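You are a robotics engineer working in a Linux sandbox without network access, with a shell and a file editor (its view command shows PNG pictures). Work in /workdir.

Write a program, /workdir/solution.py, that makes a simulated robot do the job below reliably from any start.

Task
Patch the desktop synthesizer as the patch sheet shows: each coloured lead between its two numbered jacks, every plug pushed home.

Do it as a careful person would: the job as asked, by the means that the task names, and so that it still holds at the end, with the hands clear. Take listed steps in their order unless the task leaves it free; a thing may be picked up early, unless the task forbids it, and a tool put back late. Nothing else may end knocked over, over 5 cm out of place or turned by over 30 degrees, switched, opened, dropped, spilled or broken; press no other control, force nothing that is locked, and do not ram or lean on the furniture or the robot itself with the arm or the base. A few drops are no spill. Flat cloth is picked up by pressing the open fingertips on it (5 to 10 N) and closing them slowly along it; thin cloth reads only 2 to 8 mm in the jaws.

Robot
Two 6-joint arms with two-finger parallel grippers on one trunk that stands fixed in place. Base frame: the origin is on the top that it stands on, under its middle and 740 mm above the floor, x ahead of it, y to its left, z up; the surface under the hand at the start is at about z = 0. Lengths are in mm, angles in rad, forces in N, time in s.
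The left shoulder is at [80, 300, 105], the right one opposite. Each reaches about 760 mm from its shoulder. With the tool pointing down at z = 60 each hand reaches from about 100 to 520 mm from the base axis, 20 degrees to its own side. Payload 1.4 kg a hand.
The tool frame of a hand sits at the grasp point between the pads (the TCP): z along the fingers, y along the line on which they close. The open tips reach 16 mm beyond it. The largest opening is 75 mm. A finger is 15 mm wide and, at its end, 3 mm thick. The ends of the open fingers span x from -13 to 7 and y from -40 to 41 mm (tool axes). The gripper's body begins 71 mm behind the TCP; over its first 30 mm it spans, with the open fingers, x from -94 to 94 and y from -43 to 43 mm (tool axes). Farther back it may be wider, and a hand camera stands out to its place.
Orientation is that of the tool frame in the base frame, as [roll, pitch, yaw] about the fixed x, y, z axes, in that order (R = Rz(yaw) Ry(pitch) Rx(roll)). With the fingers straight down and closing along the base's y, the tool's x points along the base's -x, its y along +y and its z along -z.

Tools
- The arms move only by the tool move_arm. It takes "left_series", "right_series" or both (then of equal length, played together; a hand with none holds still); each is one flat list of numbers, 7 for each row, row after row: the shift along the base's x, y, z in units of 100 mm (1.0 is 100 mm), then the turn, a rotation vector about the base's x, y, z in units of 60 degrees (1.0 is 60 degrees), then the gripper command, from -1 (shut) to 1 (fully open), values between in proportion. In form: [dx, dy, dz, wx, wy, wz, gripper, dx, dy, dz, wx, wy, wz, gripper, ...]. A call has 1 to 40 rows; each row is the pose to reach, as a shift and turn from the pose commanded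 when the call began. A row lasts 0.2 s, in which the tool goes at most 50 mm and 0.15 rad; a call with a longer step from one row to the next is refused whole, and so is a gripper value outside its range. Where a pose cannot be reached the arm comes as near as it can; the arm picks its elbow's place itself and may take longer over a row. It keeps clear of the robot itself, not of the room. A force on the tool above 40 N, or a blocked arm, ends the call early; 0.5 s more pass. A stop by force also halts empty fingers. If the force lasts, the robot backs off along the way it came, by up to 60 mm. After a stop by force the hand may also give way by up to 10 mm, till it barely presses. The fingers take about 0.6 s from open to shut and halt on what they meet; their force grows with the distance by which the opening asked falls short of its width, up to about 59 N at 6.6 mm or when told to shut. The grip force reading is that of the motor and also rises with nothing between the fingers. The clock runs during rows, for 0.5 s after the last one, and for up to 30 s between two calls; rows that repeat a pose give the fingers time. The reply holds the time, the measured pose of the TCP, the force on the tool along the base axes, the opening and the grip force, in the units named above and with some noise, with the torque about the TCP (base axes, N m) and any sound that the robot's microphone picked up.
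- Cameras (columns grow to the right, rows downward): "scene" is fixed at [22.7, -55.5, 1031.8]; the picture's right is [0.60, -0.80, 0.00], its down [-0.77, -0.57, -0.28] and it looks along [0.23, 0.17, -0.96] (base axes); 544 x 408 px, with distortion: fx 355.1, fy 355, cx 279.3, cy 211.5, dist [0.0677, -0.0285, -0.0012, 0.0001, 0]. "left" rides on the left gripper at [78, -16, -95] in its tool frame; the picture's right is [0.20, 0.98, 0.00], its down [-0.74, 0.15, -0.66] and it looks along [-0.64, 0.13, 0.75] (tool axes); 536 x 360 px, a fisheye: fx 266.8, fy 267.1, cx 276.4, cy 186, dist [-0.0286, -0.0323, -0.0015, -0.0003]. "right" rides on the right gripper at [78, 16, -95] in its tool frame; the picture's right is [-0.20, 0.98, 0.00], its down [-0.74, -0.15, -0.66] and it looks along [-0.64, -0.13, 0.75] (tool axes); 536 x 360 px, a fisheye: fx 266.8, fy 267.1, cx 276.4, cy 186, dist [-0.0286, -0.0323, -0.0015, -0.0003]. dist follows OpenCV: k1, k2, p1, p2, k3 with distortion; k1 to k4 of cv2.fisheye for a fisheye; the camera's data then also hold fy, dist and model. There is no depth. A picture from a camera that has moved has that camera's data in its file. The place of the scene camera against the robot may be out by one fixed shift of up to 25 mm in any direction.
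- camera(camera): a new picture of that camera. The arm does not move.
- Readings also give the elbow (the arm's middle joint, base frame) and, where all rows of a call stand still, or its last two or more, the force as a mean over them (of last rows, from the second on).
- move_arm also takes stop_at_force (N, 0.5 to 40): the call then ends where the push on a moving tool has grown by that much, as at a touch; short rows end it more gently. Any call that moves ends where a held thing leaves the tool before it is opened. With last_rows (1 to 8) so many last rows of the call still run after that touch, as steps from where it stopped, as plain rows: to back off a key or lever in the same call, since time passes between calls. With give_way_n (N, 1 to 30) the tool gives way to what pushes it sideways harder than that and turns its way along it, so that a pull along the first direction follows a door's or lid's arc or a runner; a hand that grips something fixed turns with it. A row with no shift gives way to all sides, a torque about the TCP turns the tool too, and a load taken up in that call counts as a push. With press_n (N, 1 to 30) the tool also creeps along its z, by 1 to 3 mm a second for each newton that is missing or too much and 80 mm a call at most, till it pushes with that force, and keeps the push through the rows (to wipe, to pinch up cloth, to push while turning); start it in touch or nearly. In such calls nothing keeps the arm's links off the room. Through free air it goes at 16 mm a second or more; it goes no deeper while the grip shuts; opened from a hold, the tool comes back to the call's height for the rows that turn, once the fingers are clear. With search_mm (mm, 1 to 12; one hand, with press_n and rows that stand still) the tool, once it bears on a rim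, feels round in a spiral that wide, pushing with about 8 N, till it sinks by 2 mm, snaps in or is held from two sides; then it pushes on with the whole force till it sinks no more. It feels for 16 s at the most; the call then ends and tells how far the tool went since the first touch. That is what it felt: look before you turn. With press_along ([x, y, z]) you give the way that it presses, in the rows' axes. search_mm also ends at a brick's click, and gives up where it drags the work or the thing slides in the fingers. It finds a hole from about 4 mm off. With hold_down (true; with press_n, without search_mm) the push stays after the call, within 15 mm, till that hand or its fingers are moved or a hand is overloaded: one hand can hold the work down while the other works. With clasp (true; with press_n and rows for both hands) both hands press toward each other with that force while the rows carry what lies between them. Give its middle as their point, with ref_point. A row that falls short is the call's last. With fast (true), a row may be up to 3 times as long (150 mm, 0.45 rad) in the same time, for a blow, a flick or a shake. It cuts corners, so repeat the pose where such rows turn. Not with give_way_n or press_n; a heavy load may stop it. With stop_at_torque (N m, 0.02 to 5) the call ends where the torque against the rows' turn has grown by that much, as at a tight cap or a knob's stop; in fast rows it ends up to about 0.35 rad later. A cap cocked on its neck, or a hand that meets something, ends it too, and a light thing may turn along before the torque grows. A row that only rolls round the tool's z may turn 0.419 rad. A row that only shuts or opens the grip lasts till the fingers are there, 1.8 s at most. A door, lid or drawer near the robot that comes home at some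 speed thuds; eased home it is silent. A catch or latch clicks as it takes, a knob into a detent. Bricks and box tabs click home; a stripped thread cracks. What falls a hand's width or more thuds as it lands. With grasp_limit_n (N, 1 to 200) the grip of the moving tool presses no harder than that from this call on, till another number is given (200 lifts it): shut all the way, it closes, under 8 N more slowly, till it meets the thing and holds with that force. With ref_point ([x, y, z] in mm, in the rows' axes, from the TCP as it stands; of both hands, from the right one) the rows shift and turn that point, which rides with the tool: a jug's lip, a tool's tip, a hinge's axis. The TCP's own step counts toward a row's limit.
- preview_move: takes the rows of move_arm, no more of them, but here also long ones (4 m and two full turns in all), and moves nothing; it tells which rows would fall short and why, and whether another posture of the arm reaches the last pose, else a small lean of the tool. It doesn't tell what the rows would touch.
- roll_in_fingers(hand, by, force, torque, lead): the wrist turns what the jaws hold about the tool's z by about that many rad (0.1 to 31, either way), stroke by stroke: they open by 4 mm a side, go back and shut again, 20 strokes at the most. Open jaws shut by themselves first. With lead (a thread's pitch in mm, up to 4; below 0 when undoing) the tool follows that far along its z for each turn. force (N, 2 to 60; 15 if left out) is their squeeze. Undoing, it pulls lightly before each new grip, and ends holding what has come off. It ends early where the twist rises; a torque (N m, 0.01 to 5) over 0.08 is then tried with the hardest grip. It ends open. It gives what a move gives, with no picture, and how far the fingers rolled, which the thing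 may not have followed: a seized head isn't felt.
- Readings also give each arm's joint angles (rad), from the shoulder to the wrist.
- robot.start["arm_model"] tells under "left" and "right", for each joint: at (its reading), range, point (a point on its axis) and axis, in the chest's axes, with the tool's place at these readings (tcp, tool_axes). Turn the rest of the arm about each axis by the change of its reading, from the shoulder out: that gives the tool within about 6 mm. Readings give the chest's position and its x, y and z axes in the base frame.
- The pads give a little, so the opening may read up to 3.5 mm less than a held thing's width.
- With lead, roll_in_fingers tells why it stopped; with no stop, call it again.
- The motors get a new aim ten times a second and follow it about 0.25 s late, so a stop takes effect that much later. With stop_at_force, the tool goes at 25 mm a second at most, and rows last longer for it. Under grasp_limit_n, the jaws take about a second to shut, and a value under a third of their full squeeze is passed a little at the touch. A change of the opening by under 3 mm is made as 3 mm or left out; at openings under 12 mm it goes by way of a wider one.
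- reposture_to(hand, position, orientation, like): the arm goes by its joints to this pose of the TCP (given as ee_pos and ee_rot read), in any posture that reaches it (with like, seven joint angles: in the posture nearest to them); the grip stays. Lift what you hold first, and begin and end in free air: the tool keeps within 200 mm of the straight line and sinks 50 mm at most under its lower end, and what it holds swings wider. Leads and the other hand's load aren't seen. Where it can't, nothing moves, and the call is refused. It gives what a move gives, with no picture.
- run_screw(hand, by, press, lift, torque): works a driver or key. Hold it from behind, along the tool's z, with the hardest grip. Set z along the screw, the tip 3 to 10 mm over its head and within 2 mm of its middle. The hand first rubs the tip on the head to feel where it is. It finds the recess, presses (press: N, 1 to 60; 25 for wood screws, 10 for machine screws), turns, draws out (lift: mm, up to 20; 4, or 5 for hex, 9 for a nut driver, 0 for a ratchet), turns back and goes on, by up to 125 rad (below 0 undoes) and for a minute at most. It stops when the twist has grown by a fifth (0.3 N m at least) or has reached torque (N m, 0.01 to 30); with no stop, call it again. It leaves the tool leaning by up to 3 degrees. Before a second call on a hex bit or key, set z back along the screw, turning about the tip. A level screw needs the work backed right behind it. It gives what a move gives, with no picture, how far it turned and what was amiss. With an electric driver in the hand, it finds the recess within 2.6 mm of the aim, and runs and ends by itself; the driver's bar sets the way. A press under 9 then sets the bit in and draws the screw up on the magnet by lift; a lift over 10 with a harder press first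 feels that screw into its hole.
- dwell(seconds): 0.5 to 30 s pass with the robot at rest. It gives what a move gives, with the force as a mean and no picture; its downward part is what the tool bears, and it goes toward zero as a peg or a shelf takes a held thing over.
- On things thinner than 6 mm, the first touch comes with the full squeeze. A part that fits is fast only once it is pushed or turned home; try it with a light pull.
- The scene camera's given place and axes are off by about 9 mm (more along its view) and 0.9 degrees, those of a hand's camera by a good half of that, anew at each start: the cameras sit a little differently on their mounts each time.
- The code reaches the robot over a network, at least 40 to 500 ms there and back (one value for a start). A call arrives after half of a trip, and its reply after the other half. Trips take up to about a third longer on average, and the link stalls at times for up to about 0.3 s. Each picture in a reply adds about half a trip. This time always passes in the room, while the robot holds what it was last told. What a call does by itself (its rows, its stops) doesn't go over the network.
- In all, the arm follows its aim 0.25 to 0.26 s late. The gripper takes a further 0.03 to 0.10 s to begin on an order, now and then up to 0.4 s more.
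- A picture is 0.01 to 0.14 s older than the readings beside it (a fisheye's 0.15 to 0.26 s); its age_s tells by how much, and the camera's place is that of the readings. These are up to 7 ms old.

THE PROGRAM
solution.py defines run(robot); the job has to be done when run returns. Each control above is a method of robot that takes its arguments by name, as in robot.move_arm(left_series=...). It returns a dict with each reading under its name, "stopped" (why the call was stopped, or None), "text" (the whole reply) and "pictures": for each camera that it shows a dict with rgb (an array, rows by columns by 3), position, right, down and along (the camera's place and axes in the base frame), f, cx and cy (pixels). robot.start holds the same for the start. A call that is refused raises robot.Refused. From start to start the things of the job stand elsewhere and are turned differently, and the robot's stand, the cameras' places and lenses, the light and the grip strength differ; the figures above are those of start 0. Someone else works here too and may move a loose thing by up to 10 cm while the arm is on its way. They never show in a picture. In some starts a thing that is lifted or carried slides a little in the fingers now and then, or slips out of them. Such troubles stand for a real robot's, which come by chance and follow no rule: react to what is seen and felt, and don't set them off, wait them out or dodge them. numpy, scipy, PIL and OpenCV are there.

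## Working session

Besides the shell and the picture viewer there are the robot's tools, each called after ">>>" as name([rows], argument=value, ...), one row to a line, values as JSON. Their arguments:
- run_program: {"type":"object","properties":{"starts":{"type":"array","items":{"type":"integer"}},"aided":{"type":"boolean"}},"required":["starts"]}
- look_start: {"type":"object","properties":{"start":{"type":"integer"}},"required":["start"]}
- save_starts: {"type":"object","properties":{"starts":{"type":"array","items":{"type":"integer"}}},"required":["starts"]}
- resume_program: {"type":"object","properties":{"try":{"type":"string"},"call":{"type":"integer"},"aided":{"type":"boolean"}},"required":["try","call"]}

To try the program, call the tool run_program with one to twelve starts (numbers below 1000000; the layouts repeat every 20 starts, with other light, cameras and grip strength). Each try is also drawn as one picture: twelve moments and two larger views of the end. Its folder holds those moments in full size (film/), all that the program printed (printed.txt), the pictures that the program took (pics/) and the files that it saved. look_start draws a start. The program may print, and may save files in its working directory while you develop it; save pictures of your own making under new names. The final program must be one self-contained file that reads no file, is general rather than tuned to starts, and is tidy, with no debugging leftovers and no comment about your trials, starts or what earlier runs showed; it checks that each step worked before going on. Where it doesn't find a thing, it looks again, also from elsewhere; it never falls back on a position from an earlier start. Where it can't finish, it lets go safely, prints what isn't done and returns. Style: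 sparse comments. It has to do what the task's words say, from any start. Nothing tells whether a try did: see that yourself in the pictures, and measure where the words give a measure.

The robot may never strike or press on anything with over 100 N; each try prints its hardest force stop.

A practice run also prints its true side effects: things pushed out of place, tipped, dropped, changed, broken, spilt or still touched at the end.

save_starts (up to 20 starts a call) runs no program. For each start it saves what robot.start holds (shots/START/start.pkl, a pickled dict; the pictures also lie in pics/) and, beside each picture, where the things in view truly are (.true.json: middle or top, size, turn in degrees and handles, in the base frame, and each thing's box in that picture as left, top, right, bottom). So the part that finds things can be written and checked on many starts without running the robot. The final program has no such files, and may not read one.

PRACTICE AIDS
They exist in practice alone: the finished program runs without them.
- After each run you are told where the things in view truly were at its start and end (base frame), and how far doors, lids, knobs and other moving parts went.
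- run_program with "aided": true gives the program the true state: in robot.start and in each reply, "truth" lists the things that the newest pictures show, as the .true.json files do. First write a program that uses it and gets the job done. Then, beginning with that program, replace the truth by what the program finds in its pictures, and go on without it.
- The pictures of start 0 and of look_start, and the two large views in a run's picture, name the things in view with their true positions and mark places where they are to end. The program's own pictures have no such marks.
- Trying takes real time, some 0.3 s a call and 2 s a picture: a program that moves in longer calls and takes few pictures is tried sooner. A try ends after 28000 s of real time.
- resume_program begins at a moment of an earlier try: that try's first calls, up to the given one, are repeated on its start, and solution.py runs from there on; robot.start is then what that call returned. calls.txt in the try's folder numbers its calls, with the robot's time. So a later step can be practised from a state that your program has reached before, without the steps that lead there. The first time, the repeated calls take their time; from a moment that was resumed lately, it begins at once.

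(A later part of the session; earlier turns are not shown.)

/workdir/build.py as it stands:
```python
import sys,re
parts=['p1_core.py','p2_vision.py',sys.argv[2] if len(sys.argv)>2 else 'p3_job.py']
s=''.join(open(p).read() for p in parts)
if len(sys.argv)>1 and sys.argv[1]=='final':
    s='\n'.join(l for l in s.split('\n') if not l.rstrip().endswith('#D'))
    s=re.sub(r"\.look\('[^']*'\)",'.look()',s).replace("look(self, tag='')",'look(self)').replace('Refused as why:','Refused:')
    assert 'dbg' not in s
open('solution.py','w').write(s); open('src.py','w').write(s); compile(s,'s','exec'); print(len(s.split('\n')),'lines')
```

View /workdir/v/m.png

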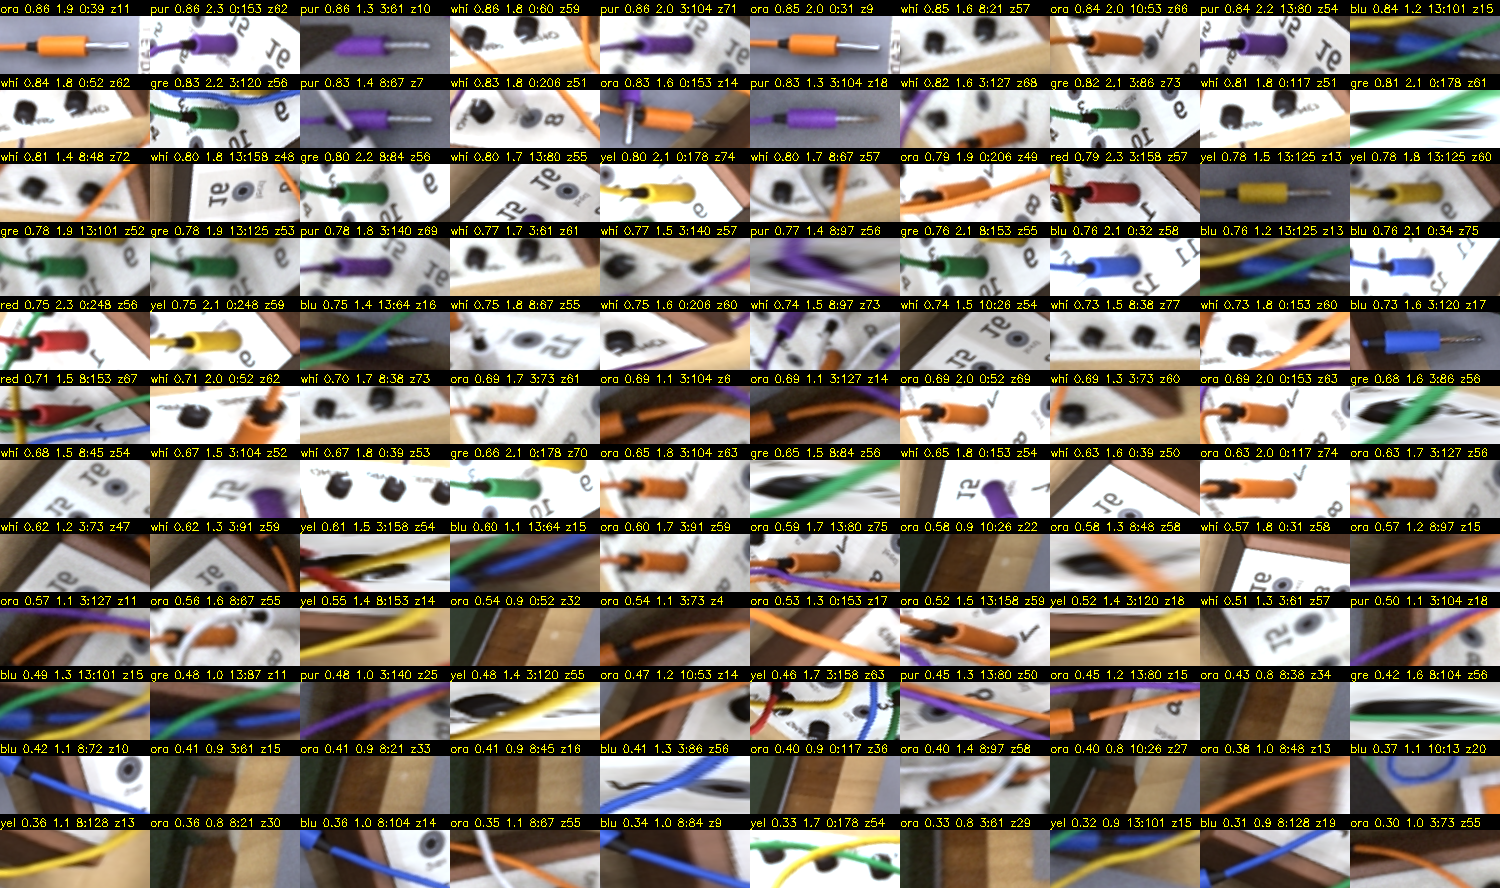

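```bash
cd /workdir; ls; wc -l p1_core.py p2_vision.py p3_job.py x2.py dbg.py build.py; cat p1_core.py
```

```text
__pycache__
a1.py
a2.py
a3.py
a4.py
a5.py
a6.py
build.py
dbg.py
fp.py
kin.py
lib.py
m1.py
m2.py
m3.py
mont.py
off.py
old_p2_017.py
old_p3_013.py
old_p3_014.py
p1_core.py
p2_vision.py
p3_job.py
pics
runs
sc.py
sets.pkl
sh.py
shots
show.py
solution.py
src.py
start0
t1.py
v
x1.py
x2.py
z.py
  315 p1_core.py
  374 p2_vision.py
  407 p3_job.py
  549 x2.py
   28 dbg.py
    8 build.py
 1681 total
"""Patch the synthesizer as its patch sheet shows.

Each plug is found with a hand camera, picked off the mat, stood upright in the fingers against the
synthesizer's cheek, steered over its jack by sight and pushed home.  Millimetres and radians.
"""
import cv2
import numpy as np
from scipy import ndimage
from scipy.optimize import least_squares
from scipy.spatial.transform import Rotation
import sys; sys.path.insert(0, '/workdir'); import dbg  #D

DEG = np.pi / 180
UP = np.array([0.0, 0.0, 1.0])

# The synthesizer, in a frame on its panel midway between the jacks.
PANEL_HEIGHT = 50.0
JACKS = {1 + 8 * row + col: np.array([27 - 54 * row, 42.0 * (3.5 - col), 0.0]) for row in (0, 1) for col in range(8)}
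FRONT, BACK, CHEEK = -66.0, 104.0, 188.0

# A plug, along its axis from the barrel's front face.
PIN, PIN_RADIUS, BARREL, BARREL_RADIUS, SLEEVE = 30.0, 3.15, 32.0, 7.0, 9.0

HUES = {'red': 0, 'orange': 23, 'yellow': 46, 'green': 139, 'blue': 224, 'purple': 270}

PAD = np.array([-0.5, 0.0, 10.0])
FINGERTIPS = np.array([[4.0, -39.3, 16.0], [4.0, 39.3, 16.0]])
JOINTS = [0, 1, 3, 4, 5, 6]
JOINT_PLAY = np.array([0.3, 0.65, 0.55, 0.35, 0.45, 0.37]) * DEG
JOINT_STIFFNESS = np.array([80.0, 80.0, 80.0, 10.0, 10.0, 10.0]) * 1000


class Setback(Exception):
    """A step did not work out."""


def turn(vector):
    return Rotation.from_rotvec(vector).as_matrix()


def turn_vector(matrix):
    return Rotation.from_matrix(matrix).as_rotvec()


def frame(rotation, origin):
    pose = np.eye(4)
    pose[:3, :3], pose[:3, 3] = rotation, origin
    return pose


def nudge(six):
    return frame(turn(six[3:6]), six[:3])


def shifted(pose, by):
    return frame(pose[:3, :3], pose[:3, 3] + by)


def into(pose, points):
    """Points given in the frame `pose`, in the frame that it stands in."""
    return np.asarray(points, float) @ pose[:3, :3].T + pose[:3, 3]


def out_of(pose, points):
    return (np.asarray(points, float) - pose[:3, 3]) @ pose[:3, :3]


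def unit(vectors):
    return vectors / np.maximum(np.linalg.norm(vectors, axis=-1, keepdims=True), 1e-9)


def heading(vector):
    return np.arctan2(vector[1], vector[0])


def level(yaw):
    return np.array([np.cos(yaw), np.sin(yaw), 0.0])


def pointing(yaw, tilt):
    """Fingers down, then swung by `tilt` towards the heading `yaw`; the camera trails behind."""
    return turn([0, 0, yaw]) @ turn([0, -tilt, 0]) @ np.diag([-1.0, 1.0, -1.0])


class Chain:
    """Kinematics of one arm."""

    def __init__(self, start, side):
        model, chest = start['arm_model'][side], np.array(start['chest position'])
        self.at = np.array(model['at'])[JOINTS]
        self.low, self.high = np.array(model['range'])[JOINTS].T
        self.points = np.array(model['point'])[JOINTS] + chest
        self.axes = unit(np.array(model['axis'])[JOINTS])
        self.tool = frame(turn(turn_vector(np.array(model['tool_axes']).T)), np.array(model['tcp']) + chest)

    def _links(self, q):
        pose, points, axes = np.eye(4), [], []
        for point, axis, rotation in zip(self.points, self.axes, turn(self.axes * (q - self.at)[:, None])):
            points.append(into(pose, point))
            axes.append(pose[:3, :3] @ axis)
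            pose = pose @ frame(rotation, point - rotation @ point)
        return pose @ self.tool, np.array(points), np.array(axes)

    def pose(self, q):
        return self._links(q)[0]

    def jacobian(self, q, point):
        _, points, axes = self._links(q)
        return np.vstack([np.cross(axes, point - points).T, axes.T])

    def solve(self, goal, q):
        """Joint angles for a pose, and by how much they miss it."""
        weight = np.array([1, 1, 1, 200, 200, 200])
        for _ in range(40):
            pose, points, axes = self._links(q)
            error = weight * np.r_[goal[:3, 3] - pose[:3, 3], turn_vector(goal[:3, :3] @ pose[:3, :3].T)]
            if np.linalg.norm(error) < 0.03:
                break
            jac = weight[:, None] * np.vstack([np.cross(axes, pose[:3, 3] - points).T, axes.T])
            step = np.linalg.solve(jac.T @ jac + 30 * np.eye(6), jac.T @ error)
            q = np.clip(q + step * min(1, 0.5 / np.abs(step).max()), self.low, self.high)
        return q, np.linalg.norm(error)


class Arm:
    """Moves one arm in calibrated coordinates and makes up for the play that friction gives its joints."""

    def __init__(self, robot, side, readings):
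        self.robot, self.side, self.readings = robot, side, readings
        self.outward = 1 if side == 'left' else -1
        self.chain = Chain(robot.start, side)
        self.offsets, self.mount, self.panel, self.white = np.zeros(6), None, None, np.ones(3)
        self.sag, self.play = np.zeros(6), JOINT_PLAY.copy()
        self.aim, self.aim_known = self.q, False
        self.opening, self.snapped = 75.0, False

    @property
    def q(self):
        return np.array(self.readings[self.side + '_joint angles'])[JOINTS]

    @property
    def pose(self):
        return self.pose_at(self.q)

    @property
    def width(self):
        return self.readings[self.side + '_grip_width']

    @property
    def force(self):
        return np.array(self.readings[self.side + '_contact_force'])

    def pose_at(self, q):
        return self.chain.pose(q + self.offsets)

    def bearing(self, point):
        return heading(point - self.chain.points[0])

    def seed(self, goal):
        return np.r_[self.bearing(goal[:3, 3]), 0.4, 1.4, 1.2, 1.57, 0]

    def solve(self, goal, margin=2.5 * DEG):
        """Joint readings that put the tool at `goal`, or None."""
        q, miss = self.chain.solve(goal, self.seed(goal))
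        q = q - self.offsets
        inside = np.all(q > self.chain.low + margin) and np.all(q < self.chain.high - margin)
        return q if miss < 0.5 and inside else None

    def nearest(self, goal, seed):
        q, miss = self.chain.solve(goal, seed + self.offsets)
        if miss > 25:
            raise Setback('out of reach')
        q = q - self.offsets
        return np.clip(q, self.chain.low + 0.5 * DEG, self.chain.high - 0.5 * DEG)

    def _rows(self, aims):
        base, rows = self.chain.pose(self.aim), []
        for aim in aims:
            pose = self.chain.pose(aim)
            rows += [*(pose[:3, 3] - base[:3, 3]) / 100, *turn_vector(pose[:3, :3] @ base[:3, :3].T) / (60 * DEG),
                     self.opening / 37.5 - 1]
        return {self.side + '_series': [float(value) for value in rows]}

    def _steps(self, start, end, length, angle):
        """Joint angles from `start` to `end`, in steps no longer than given."""
        count = 1
        while True:
            path = np.linspace(start, end, count + 1)
            poses = np.array([self.chain.pose(q) for q in path])
            moves = np.linalg.norm(np.diff(poses[:, :3, 3], axis=0), axis=1)
            turns = Rotation.from_matrix(poses[1:, :3, :3] @ poses[:-1, :3, :3].transpose(0, 2, 1)).magnitude()
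            excess = max(moves.max() / length, turns.max() / angle)
            if excess <= 1:
                return list(path[1:])
            count = max(count + 1, int(count * excess))

    def command(self, aims, **options):
        """Send joint aims as they are.  Returns whether the arm took all of them."""
        rows = []
        for aim in aims:
            aim = np.clip(aim, self.chain.low + 0.1 * DEG, self.chain.high - 0.1 * DEG)
            rows += self._steps(rows[-1] if rows else self.aim, aim, 47, 0.145)
        for first in range(0, len(rows), 40):
            part = rows[first:first + 40]
            reply = self.robot.move_arm(**self._rows(part), **options)
            self.readings.update(reply)
            self.aim = part[-1]
            self.snapped |= 'snap' in reply['text']
            dbg.move(self, reply)  #D
            if reply['stopped'] or 'out of reach' in reply['text']:
                self.aim, self.aim_known = self.q, False
                return False
        return True

    def anchor(self):
        """Make the commanded pose known again by commanding the present one outright."""
        pose = self.chain.pose(self.q)
        aim = self.q
        try:
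            reply = self.robot.reposture_to(hand=self.side, position=pose[:3, 3].tolist(),
                                            orientation=Rotation.from_matrix(pose[:3, :3]).as_euler('xyz').tolist(),
                                            like=self.readings[self.side + '_joint angles'])
        except self.robot.Refused as why:
            dbg.log('anchor refused', why)  #D
            return
        self.readings.update(reply)
        self.aim, self.aim_known = aim, True
        dbg.move(self, reply)  #D

    def follow(self, path, free=True, hold=1, loads=None):
        """Take the joints along `path`; each aim leads by the joint's play in the way that it turns.

        `loads` gives for each step a point and the force that the soft joints are wound up to exert there.
        """
        start = last = self.q
        way, aims = np.zeros(6), []
        for index, q in enumerate(path):
            moving = np.abs(q - last) > 0.06 * DEG
            way = np.where(moving, np.sign(q - last), way)
            last = np.where(moving, q, last)
            aims.append(q + self.sag + way * self.play)
            if loads is not None:
                point, force = loads[index]
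                aims[-1] += force @ self.chain.jacobian(q + self.offsets, point)[:3] / JOINT_STIFFNESS
        done = self.command(aims + aims[-1:] * hold)
        if done and free and self.aim_known:
            moved = (way != 0) & (np.abs(self.q - start) > 0.2 * DEG)
            surprise = np.clip(path[-1] - self.q, -0.6 * DEG, 0.6 * DEG) * moved
            self.sag += 0.25 * surprise
            self.play = np.clip(self.play + 0.08 * way * surprise, 0.6 * JOINT_PLAY, 1.6 * JOINT_PLAY)
        return done

    def route(self, goals, pace=35.0, straight=False):
        """A joint path through the poses `goals` that starts and ends gently."""
        path = [self.q]
        for goal in goals:
            if straight:
                start = self.pose_at(path[-1])
                shift, swing = goal[:3, 3] - start[:3, 3], turn_vector(goal[:3, :3] @ start[:3, :3].T)
                count = int(max(np.linalg.norm(shift) / 15, np.linalg.norm(swing) / 0.1)) + 1
                for part in np.linspace(0, 1, count + 1)[1:]:
                    pose = frame(turn(part * swing) @ start[:3, :3], start[:3, 3] + part * shift)
                    path.append(self.nearest(pose, path[-1]))
            else:
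                path += self._steps(path[-1], self.nearest(goal, self.seed(goal)), 15, 0.1)
        poses = np.array([self.pose_at(q) for q in path])
        if poses[:, 2, 3].min() < min(pose[2, 3] for pose in [poses[0], *goals]) - 20:
            raise Setback('the way there dips too low')
        moves = np.linalg.norm(np.diff(poses[:, :3, 3], axis=0), axis=1) / pace
        turns = Rotation.from_matrix(poses[1:, :3, :3] @ poses[:-1, :3, :3].transpose(0, 2, 1)).magnitude() / 0.125
        clock = np.r_[0, np.cumsum(np.maximum(moves, turns) + 1e-6)]
        speeds = np.ones(int(clock[-1] + 1.9) + 1)
        speeds[0], speeds[-2:] = 0.5, speeds[-2:] * [0.6, 0.25]
        times = clock[-1] * np.cumsum(speeds) / speeds.sum()
        return list(np.array([np.interp(times, clock, joint) for joint in np.array(path).T]).T)

    def move(self, *goals, pace=35.0, straight=False, free=True):
        if free and not self.aim_known:
            self.anchor()
        return self.follow(self.route(goals, pace, straight), free)

    def raised(self, pose, by):
        """`pose` lifted, with the fingers swung forward as far as the wrist needs for that."""
        across = np.cross(level(self.bearing(pose[:3, 3])), UP)
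        for lean in np.arange(0, 60, 5) * DEG:
            goal = frame(turn(lean * across) @ pose[:3, :3], pose[:3, 3] + by * UP)
            if self.solve(goal) is not None:
                return goal
        return pose

    def rise(self, height):
        """Straight up, if the tool is lower than this."""
        if self.pose[2, 3] < height:
            self.move(self.raised(self.pose, height - self.pose[2, 3]), straight=True, pace=25, free=False)

    def insist(self, goal):
        """Lean on whatever has kept the tool short of `goal`."""
        target = self.nearest(goal, self.q)
        for _ in range(2):
            self.command(list(np.linspace(self.aim, self.aim + 0.8 * (target - self.q), 4)[1:]))

    def grip(self, opening, rows=3, **options):
        self.opening = opening
        self.command([self.aim] * rows, **options)

    def look(self, tag=''):
        picture = self.robot.camera(camera=self.side)['pictures'][self.side]
        if self.mount is None:
            axes = np.array([picture['right'], picture['down'], picture['along']]).T
            self.mount = np.linalg.inv(self.chain.pose(self.q)) @ frame(turn(turn_vector(axes)), picture['position'])
        view = View(picture, self.q, self.pose @ self.mount, self.white)
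        dbg.picture(self, view, picture, tag)  #D
        return view
```

```bash
cd /workdir; cat p2_vision.py
```

```text
class View:
    """A fisheye picture and the pose of the camera that took it."""

    def __init__(self, picture, q, pose, white):
        self.rgb, self.q, self.pose = (picture['rgb'] / white).astype(np.float32), q, pose
        self.focal = np.array([picture['f'], picture['fy']])
        self.centre = np.array([picture['cx'], picture['cy']])
        self.dist = np.array(picture['dist'])

    @property
    def eye(self):
        return self.pose[:3, 3]

    def project(self, points, pose=None):
        local = out_of(self.pose if pose is None else pose, points)
        radius = np.hypot(local[..., 0], local[..., 1]) + 1e-9
        angle = np.minimum(np.arctan2(radius, local[..., 2]), 1.3)
        square, k = angle ** 2, self.dist
        bent = angle * (1 + square * (k[0] + square * (k[1] + square * (k[2] + square * k[3]))))
        return local[..., :2] * (bent / radius)[..., None] * self.focal + self.centre

    def sees(self, points):
        pixels, size = self.project(points), np.array(self.rgb.shape[1::-1])
        return (np.linalg.norm(pixels - self.centre, axis=-1) < 250) & np.all((pixels > 1) & (pixels < size - 2), -1)

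    def colours(self, points, kind=cv2.INTER_LINEAR):
        pixels = self.project(points).astype(np.float32)
        table = pixels.reshape(-1, pixels.shape[-2], 2)
        return cv2.remap(self.rgb, table, None, kind, borderMode=cv2.BORDER_REPLICATE).reshape(*pixels.shape[:-1], 3)


def grid(xs, ys, z=0.0):
    return np.stack([*np.meshgrid(xs, ys, indexing='ij'), np.full((len(xs), len(ys)), z)], -1)


def peak(scores):
    """Place of the highest score, to a fraction of a cell, and that score (0 if it lies on the border)."""
    i, j = np.unravel_index(np.argmax(scores), scores.shape)
    if not (0 < i < scores.shape[0] - 1 and 0 < j < scores.shape[1] - 1):
        return np.array([i, j], float), 0.0
    near = np.array([scores[i - 1:i + 2, j], scores[i, j - 1:j + 2]])
    curve = np.minimum(near[:, 0] - 2 * near[:, 1] + near[:, 2], -1e-6)
    return np.array([i, j]) + 0.5 * (near[:, 0] - near[:, 2]) / curve, scores[i, j]


def ring_patch(step):
    """A jack seen from above: a dark hole in a grey ring."""
    fine = np.arange(-12, 12.01, step / 4)
    radius = np.hypot(*np.meshgrid(fine, fine))
    patch = np.where(radius < 3.6, 0.12, np.where(radius < 8.8, 0.5, 1.0)).astype(np.float32)
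    return cv2.GaussianBlur(patch, (0, 0), 3.0 / step)[::4, ::4].copy()


class Panel:
    """Finds the synthesizer's panel by its jacks and by the numbers printed in front of them."""

    STEP = 0.5
    XS, YS = np.arange(-85, 62, STEP), np.arange(-185, 185.1, STEP)

    def __init__(self):
        self.marks = [(place, ring_patch(self.STEP)) for place in JACKS.values()]

    def flat(self, view, pose):
        points = into(pose, grid(self.XS, self.YS))
        return view.colours(points, cv2.INTER_CUBIC).mean(-1), view.sees(points)

    def window(self, image, place, half):
        i, j = int(round((place[0] - self.XS[0]) / self.STEP)), int(round((place[1] - self.YS[0]) / self.STEP))
        return image[i - half:i + half + 1, j - half:j + half + 1]

    def sightings(self, view, pose, reach):
        """Indices of the marks seen within `reach` of their places, and their pixels."""
        image, seen = self.flat(view, pose)
        found, pixels, cells = [], [], int(reach / self.STEP)
        for index, (place, patch) in enumerate(self.marks):
            half = len(patch) // 2
            if not self.window(seen, place, half).all():
                continue
            at, score = peak(cv2.matchTemplate(self.window(image, place, half + cells), patch, cv2.TM_CCOEFF_NORMED))
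            if score > 0.72:
                found.append(index)
                pixels.append(view.project(into(pose, place + np.r_[(at - cells) * self.STEP, 0])))
        return np.array(found, int), np.array(pixels).reshape(-1, 2)

    def places(self, indices):
        return np.array([self.marks[index][0] for index in indices]).reshape(-1, 3)

    def track(self, view, pose, slack=1.0):
        """The panel's pose as this view shows it, with the marks and pixels that bear it out, or None."""
        spread = slack * np.array([6, 6, 2.5, 0.8 * DEG, 0.8 * DEG, 1.5 * DEG])
        change = np.zeros(6)
        for reach in (12, 4):
            found, pixels = self.sightings(view, pose @ nudge(change), reach)
            if len(found) < 5:
                return None
            places = self.places(found)

            def errors(six):
                return np.r_[(view.project(into(pose @ nudge(six), places)) - pixels).ravel() / 0.5, six / spread / 2]

            for loss in ('soft_l1', 'cauchy'):
                change = least_squares(errors, change, loss=loss, x_scale=spread).x
        good = np.linalg.norm(errors(change)[:-6].reshape(-1, 2), axis=1) < 3
        dbg.mark(view, pixels[good], pix=True); dbg.mark(view, pixels[~good], (255, 0, 0), pix=True)  #D
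        dbg.log('   track', good.sum(), len(good), change[:3], np.degrees(change[3:]), float(np.median(abs(errors(change)[:-6])) / 2))  #D
        return (pose @ nudge(change), found[good], pixels[good]) if good.sum() >= 5 else None

    def search(self, view, near=None):
        """Like `track`, but looks all over the desk, or within half a column of the pose `near`."""
        points = grid(np.arange(120.0, 520), np.arange(-400.0, 400), PANEL_HEIGHT)
        scores = np.pad(cv2.matchTemplate(view.colours(points).mean(-1), ring_patch(1.0), cv2.TM_CCOEFF_NORMED), 12)
        scores = ndimage.maximum_filter(np.clip(scores - 0.55, 0, 0.25) * view.sees(points), 7)
        allowed = 1 if near is None else np.linalg.norm((points - near[:3, 3])[..., :2], axis=-1) < 24
        best, pose, result = 0, None, None
        for yaw in np.arange(-20, 21, 2) * DEG if near is None else heading(near[:3, 0]) + np.arange(-6, 7, 2) * DEG:
            for scale in (0.92, 0.96, 1.0, 1.04, 1.08):
                places = np.rint(scale * self.places(range(16)) @ turn([0, 0, yaw]).T).astype(int)
                total = allowed * sum(np.roll(scores, (-x, -y), (0, 1)) for x, y, _ in places)
                if total.max() > best:
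                    best, middle = total.max(), points.reshape(-1, 3)[np.argmax(total)]
                    pose = frame(turn([0, 0, yaw]), view.eye + (middle - view.eye) / scale)
        for _ in range(2):
            if pose is not None:
                result = self.track(view, pose, slack=4)
                pose = result and result[0]
        return result

    def learn(self, views, poses):
        """Take the printed numbers as further marks, from views of the empty panel."""
        images = []
        for view, pose in zip(views, poses):
            image, seen = self.flat(view, pose)
            paper = cv2.blur(cv2.dilate(image, np.ones((25, 25))), (41, 41))
            distance = np.linalg.norm(into(pose, grid(self.XS, self.YS)) - view.eye, axis=-1)
            images.append((image / (paper + 1), seen * ((view.eye[2] - pose[2, 3]) / distance ** 2) ** 4))
        for place in JACKS.values():
            place = place - [19, 0, 0]
            cuts = [(self.window(weight, place, 24).min(), self.window(image, place, 24)) for image, weight in images]
            cuts = [cut for weight, cut in sorted(cuts, key=lambda pair: -pair[0])[:3] if weight > 0]
            if cuts:
                self.marks.append((place, np.median(cuts, axis=0).astype(np.float32)))


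def fingertip_pixels(views, mount):
    """Where the ends of the open fingers show in the picture; they are what stays dark in all views."""
    image = np.max([view.rgb.mean(-1) for view in views], axis=0)
    pixels = []
    for tip in FINGERTIPS:
        middle, behind = views[0].project([tip, tip - [0, 0, 15]], mount)
        fine = np.arange(-32, 32, 0.25)
        table = (middle + np.stack(np.meshgrid(fine, fine), -1)).astype(np.float32)
        cut = cv2.remap(image, table, None, cv2.INTER_CUBIC)
        dark, bright = np.percentile(cut, [4, 55])
        labels, _ = ndimage.label(cut < (dark + bright) / 2)
        finger = table[labels == 1 + np.argmax(np.bincount(labels[labels > 0] - 1, minlength=1))]
        if bright < dark + 25 or not len(finger):
            return None
        reach = finger @ unit(middle - behind)
        pixels.append(finger[reach > reach.max() - 2].mean(0))
    return np.array(pixels)


def calibrate(arm, views, sightings, guess, mount, tips=None):
    """Fit the arm's joint offsets, its camera's mount and the panel's pose to views of the panel."""
    spread = np.r_[np.full(6, 2 * DEG), np.full(3, 4.0), np.full(3, 0.5 * DEG), 100, 100, 1, 20 * DEG]

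    def unpack(x):
        panel = frame(turn([0, 0, x[15]]), [guess[0, 3] + x[12], guess[1, 3] + x[13], PANEL_HEIGHT + x[14]])
        return x[:6], mount @ nudge(x[6:12]), panel

    def errors(x):
        offsets, seat, panel = unpack(x)
        misses = [view.project(into(panel, places), arm.chain.pose(view.q + offsets) @ seat) - pixels
                  for view, (places, pixels) in zip(views, sightings)]
        if tips is not None:
            misses += [views[0].project(FINGERTIPS, seat) - tips] * 6
        return np.r_[np.concatenate(misses).ravel() / 1.5, x / spread]

    fit = least_squares(errors, np.zeros(16), loss='soft_l1', x_scale=spread)
    dbg.log('calib', arm.side, len(views), 'off', np.degrees(fit.x[:6]), 'mount', fit.x[6:9], np.degrees(fit.x[9:12]), 'panel', unpack(fit.x)[2][:3, 3], float(np.degrees(fit.x[15])), 'med px', float(1.5 * np.median(abs(fit.fun[:-16]))))  #D
    arm.offsets, arm.mount, arm.panel = unpack(fit.x)
    for view in views:
        view.pose = arm.pose_at(view.q) @ arm.mount
    return 1.5 * np.median(np.abs(fit.fun[:-16]))


def likeness(rgb, colour):
    """How well colours match the named one, from 0 to 1."""
    top, span = rgb.max(-1), np.ptp(rgb, axis=-1)
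    saturation = span / (top + 8)
    if colour == 'white':
        return np.clip((0.3 - saturation) / 0.12, 0, 1) * np.clip((top - 50) / 40, 0, 1)
    red, green, blue = np.moveaxis(rgb, -1, 0)
    hue = np.arctan2(np.sqrt(3) * (green - blue), 2 * red - green - blue) / DEG
    warm = HUES[colour] < 60
    off = np.abs((hue - HUES[colour] + 180) % 360 - 180) / (9 if warm else 22)
    return np.clip(2 - off, 0, 1) * np.clip((saturation - (0.47 if warm else 0.25)) / 0.15, 0, 1)


def read_sheet(view, panel):
    """The patch drawn on the sheet that leans behind the synthesizer, as {colour: jacks}, or None."""
    plane = panel @ frame(turn([0, -70 * DEG, 0]), [BACK + 106, 0, -45])
    points = into(plane, grid(np.arange(20.0, 330), np.arange(-300.0, 300)))
    image = view.colours(points, cv2.INTER_CUBIC)
    radius = np.hypot(*np.meshgrid(np.arange(-10, 11), np.arange(-10, 11)))
    dots = [cv2.GaussianBlur(1 - np.float32(dark), (0, 0), 1.2) for dark in (radius < 7.5, abs(radius - 6.5) < 1)]
    scores = np.pad(np.max([cv2.matchTemplate(image.min(-1), dot, cv2.TM_CCOEFF_NORMED) for dot in dots], 0), 10)
    scores *= view.sees(points)
    wide, layout, best = ndimage.maximum_filter(np.clip(scores, 0, 0.75), 5), np.array(list(JACKS.values())), 0
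    for lean in np.arange(-4, 5, 2) * DEG:
        for across in np.arange(0.76, 1.05, 0.02):
            for along in across * np.array([0.9, 1.0, 1.1]):
                places = np.rint((layout * [along, across, 0]) @ turn([0, 0, lean]).T).astype(int)[:, :2]
                total = sum(np.roll(wide, (-x, -y), (0, 1)) for x, y in places)[45:-45, 175:-175]
                if total.max() > best:
                    best, cells = total.max(), places + np.unravel_index(np.argmax(total), total.shape) + [45, 175]
    patch = {}
    for jack, (i, j) in zip(JACKS, cells):
        (di, dj), score = peak(scores[i - 6:i + 7, j - 6:j + 7])
        i, j = int(round(i - 6 + di)), int(round(j - 6 + dj))
        fill = image[i - 2:i + 3, j - 2:j + 3].mean((0, 1))
        paper = np.percentile(image[i - 16:i + 17, j - 16:j + 17], 80, axis=(0, 1))
        fill = 200 * fill / paper
        names = {colour: likeness(fill, colour) for colour in HUES} | {'white': fill.min() > 165}
        dbg.mark(view, points[i, j]); dbg.log('   dot', jack, float(score), fill, max(names, key=names.get), float(max(names.values())))  #D
        if score < 0.45:
            return None
        if max(names.values()) > 0.3:
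            patch.setdefault(max(names, key=names.get), []).append(jack)
    return patch if patch and all(len(jacks) == 2 for jacks in patch.values()) else None


class Plug:
    """A plug's pose: the middle of the barrel's front face and the direction of the pin."""

    def __init__(self, front, axis, score=0.0):
        self.front, self.axis, self.score = np.asarray(front, float), np.asarray(axis, float), score

    @property
    def middle(self):
        return self.at(-BARREL / 2)

    def at(self, distance):
        return self.front + np.multiply.outer(distance, self.axis)

    def moved(self, pose):
        return Plug(into(pose, self.front), pose[:3, :3] @ self.axis, self.score)


def outline_pieces(pin, flanks):
    """Stretches of a plug's outline: weight, places along the axis, radius, angles round it, end it belongs to."""
    ones = np.ones(4)
    pieces = [(1.0, -BARREL * ones, BARREL_RADIUS, np.linspace(50, 130, 4) * DEG, -1)]
    for side in (0, np.pi):
        pieces += [(1.0, np.linspace(-11, -1.5, 4), BARREL_RADIUS, side * ones, 0),
                   (0.8, 0 * ones, BARREL_RADIUS, np.abs(side - np.linspace(25, 55, 4) * DEG), 1)]
        if pin:
            pieces += [(0.5, np.linspace(7, 16, 4), PIN_RADIUS, side * ones, 0),
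                       (0.5, np.linspace(18, 27, 4), PIN_RADIUS, side * ones, 0)]
        if flanks:
            pieces += [(1.0, np.linspace(-30, -15, 4), BARREL_RADIUS, side * ones, 0)]
    if pin:
        pieces += [(1.0, PIN * ones, 2.2, np.linspace(50, 130, 4) * DEG, 1)]
    return [np.array(column) for column in zip(*pieces)]


LYING, HELD, STANDING = outline_pieces(True, True), outline_pieces(True, False), outline_pieces(False, True)


def plug_evidence(view, fronts, axes, colour, outline, blur):
    """For each pose, how sharply the picture shows a plug there, and how much of one (0 to 1)."""
    weights, along, radii, angles, ends = outline
    fronts, axes, ends = fronts[:, None], axes[:, None], ends[:, None, None]
    ray = fronts - view.eye
    across = unit(np.cross(axes, ray))
    spine = fronts[:, None] + along[..., None] * axes[:, None]
    facing = np.sign(np.sum((spine - view.eye) * axes[:, None], -1, keepdims=True))
    bulge = -facing * ends * np.cross(across, axes)[:, None]
    radial = np.cos(angles)[..., None] * across[:, None] + np.sin(angles)[..., None] * bulge
    points = spine + radii[:, None, None] * radial
    step = np.where(ends == 0, radial, 1.3 * ends * axes[:, None])
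    step = step * blur / view.focal[0] * np.linalg.norm(ray, axis=-1)[:, None, None]
    contrast = np.linalg.norm((view.colours(points - step) - view.colours(points + step)).mean(2), axis=-1)
    spots = fronts + np.array([-3, -6, -9, -12] if outline is HELD else [-4, -12, -20, -28])[:, None] * axes
    paint = view.colours(np.concatenate([spots + 4 * across, spots - 4 * across], 1))
    sleeve = view.colours(fronts - (BARREL + np.array([4.0, 5.5, 7.0]))[:, None] * axes).max(-1).min(1)
    pin = likeness(view.colours(fronts + np.linspace(8, 26, 4)[:, None] * axes), colour).mean(1)
    bright = paint.max(-1).mean(1) + 20
    marks = likeness(paint, colour).mean(1)
    if outline is not HELD:
        marks *= 0.3 + 0.7 * np.clip(1.6 - 2.6 * sleeve / bright, 0, 1)
    if outline is LYING and colour != 'white':
        marks *= 1 - 0.7 * pin
    if len(fronts) == 1: dbg.mark(view, points, (0, 255, 0))  #D
    sharpness = np.log1p(contrast / 12) @ weights / weights.sum()
    whole = np.clip(contrast / (0.2 * bright[:, None]), 0, 1) @ weights / weights.sum()
    return sharpness * (0.6 + 0.4 * marks), whole ** 2 * marks


def plug_scores(views, fronts, axes, colour, outline, blur):
    sharpness, trust = np.mean([plug_evidence(view, fronts, axes, colour, outline, blur) for view in views], 0)
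    return sharpness + trust, trust


def fit_plug(views, guess, sideways, spread, colour, outline=LYING):
    """The plug pose near `guess` that the views show best.

    `spread` is the doubt in it: along the axis, along `sideways`, across both, then in turns about those two.
    """
    sideways = unit(sideways - (sideways @ guess.axis) * guess.axis)
    basis = np.array([guess.axis, sideways, np.cross(guess.axis, sideways)])
    random, mean, scatter = np.random.default_rng(0), np.zeros(5), np.eye(5)

    def judge(samples, blur):
        changes = samples * spread
        axes = unit(guess.axis + np.tan(changes[:, 3:4] * DEG) * -basis[2] + np.tan(changes[:, 4:5] * DEG) * basis[1])
        fronts = guess.middle + changes[:, :3] @ basis + BARREL / 2 * axes
        return fronts, axes, *plug_scores(views, fronts, axes, colour, outline, blur)

    for count, blur in ((900, 3.5), (400, 3), (300, 2.5), (250, 2), (200, 1.6), (200, 1.3), (200, 1.2), (200, 1.2)):
        samples = random.multivariate_normal(mean, scatter, count).clip(-3.5, 3.5)
        merit = judge(samples, blur)[2] - 0.012 * np.sum(samples ** 2, 1)
        elite = samples[np.argsort(-merit)[:25]]
        mean, scatter = elite[:12].mean(0), 1.5 * np.cov(elite.T) + 0.1 * scatter
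    fronts, axes, _, trust = judge(mean[None], 1.5)
    return Plug(fronts[0], axes[0], trust[0])


def spot_plugs(view, colour, floor):
    """Plugs of this colour that seem to lie about, best first.

    `floor` gives the height at which lines of sight through some points end, or NaN where they are of no use.
    """
    middle = np.r_[(view.eye + 90 * view.pose[:3, 2])[:2], 15]
    steps = np.arange(-260.0, 260)
    points = middle + grid(steps, steps)
    heights = floor(points)
    image = view.colours(points)
    mask = (likeness(image, colour) > 0.5) & view.sees(points) & np.isfinite(heights)
    if colour == 'white':
        grey = cv2.blur(image.mean(-1), (3, 3))
        mask &= grey > 1.25 * cv2.morphologyEx(grey, cv2.MORPH_OPEN, np.ones((25, 25)))
    radius = cv2.distanceTransform(mask.astype(np.uint8), cv2.DIST_L2, 5)
    spots = (radius > 4) & (radius < 15) & (radius > ndimage.maximum_filter(radius, 9) - 0.3)
    centres = []
    for index in np.argsort(np.abs(radius[spots] - 8)):
        point = points[spots][index]
        if len(centres) < 20 and all(np.linalg.norm(point - other) > 11 for other, _ in centres):
            centres.append((point, heights[spots][index]))
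    yaws, dips, shifts, lifts = (part.ravel() for part in np.meshgrid(
        np.arange(0, 360, 12) * DEG, [0, 0.5], [-9, -4.5, 0, 4.5, 9], [0, 15]))
    axes = unit(np.stack([np.cos(yaws), np.sin(yaws), -dips], -1))
    roughs = []
    for point, height in centres:
        middles = view.eye + np.outer((height + BARREL_RADIUS + lifts - view.eye[2]) / (15 - view.eye[2]), point - view.eye)
        fronts = middles + (BARREL / 2 + shifts)[:, None] * axes
        scores = plug_scores([view], fronts, axes, colour, LYING, 3.5)[0] - 0.2 * dips - 0.005 * lifts
        roughs.append(Plug(fronts[scores.argmax()], axes[scores.argmax()], scores.max()))
    plugs = []
    for rough in sorted(roughs, key=lambda plug: -plug.score):
        if len(plugs) < 4 and all(np.linalg.norm(view.project(rough.middle) - view.project(plug.middle)) > 14
                                  for plug in plugs):
            plugs.append(fit_plug([view], rough, np.cross(UP, rough.axis), [3, 3, 4, 7, 6], colour))
    return sorted(plugs, key=lambda plug: -plug.score)


def paper_tint(views, panel):
    """The colour cast of a camera, from the panel's face."""
    points = into(panel, grid(np.arange(-55.0, 50, 2), np.arange(-165.0, 165, 2)))
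    colours = np.concatenate([view.colours(points)[view.sees(points)] for view in views])
    colours = colours[(colours.max(1) < 250) & (colours.max(1) > 0.6 * np.median(colours.max(1)))]
    return np.median(colours / colours.mean(1, keepdims=True), axis=0)
```

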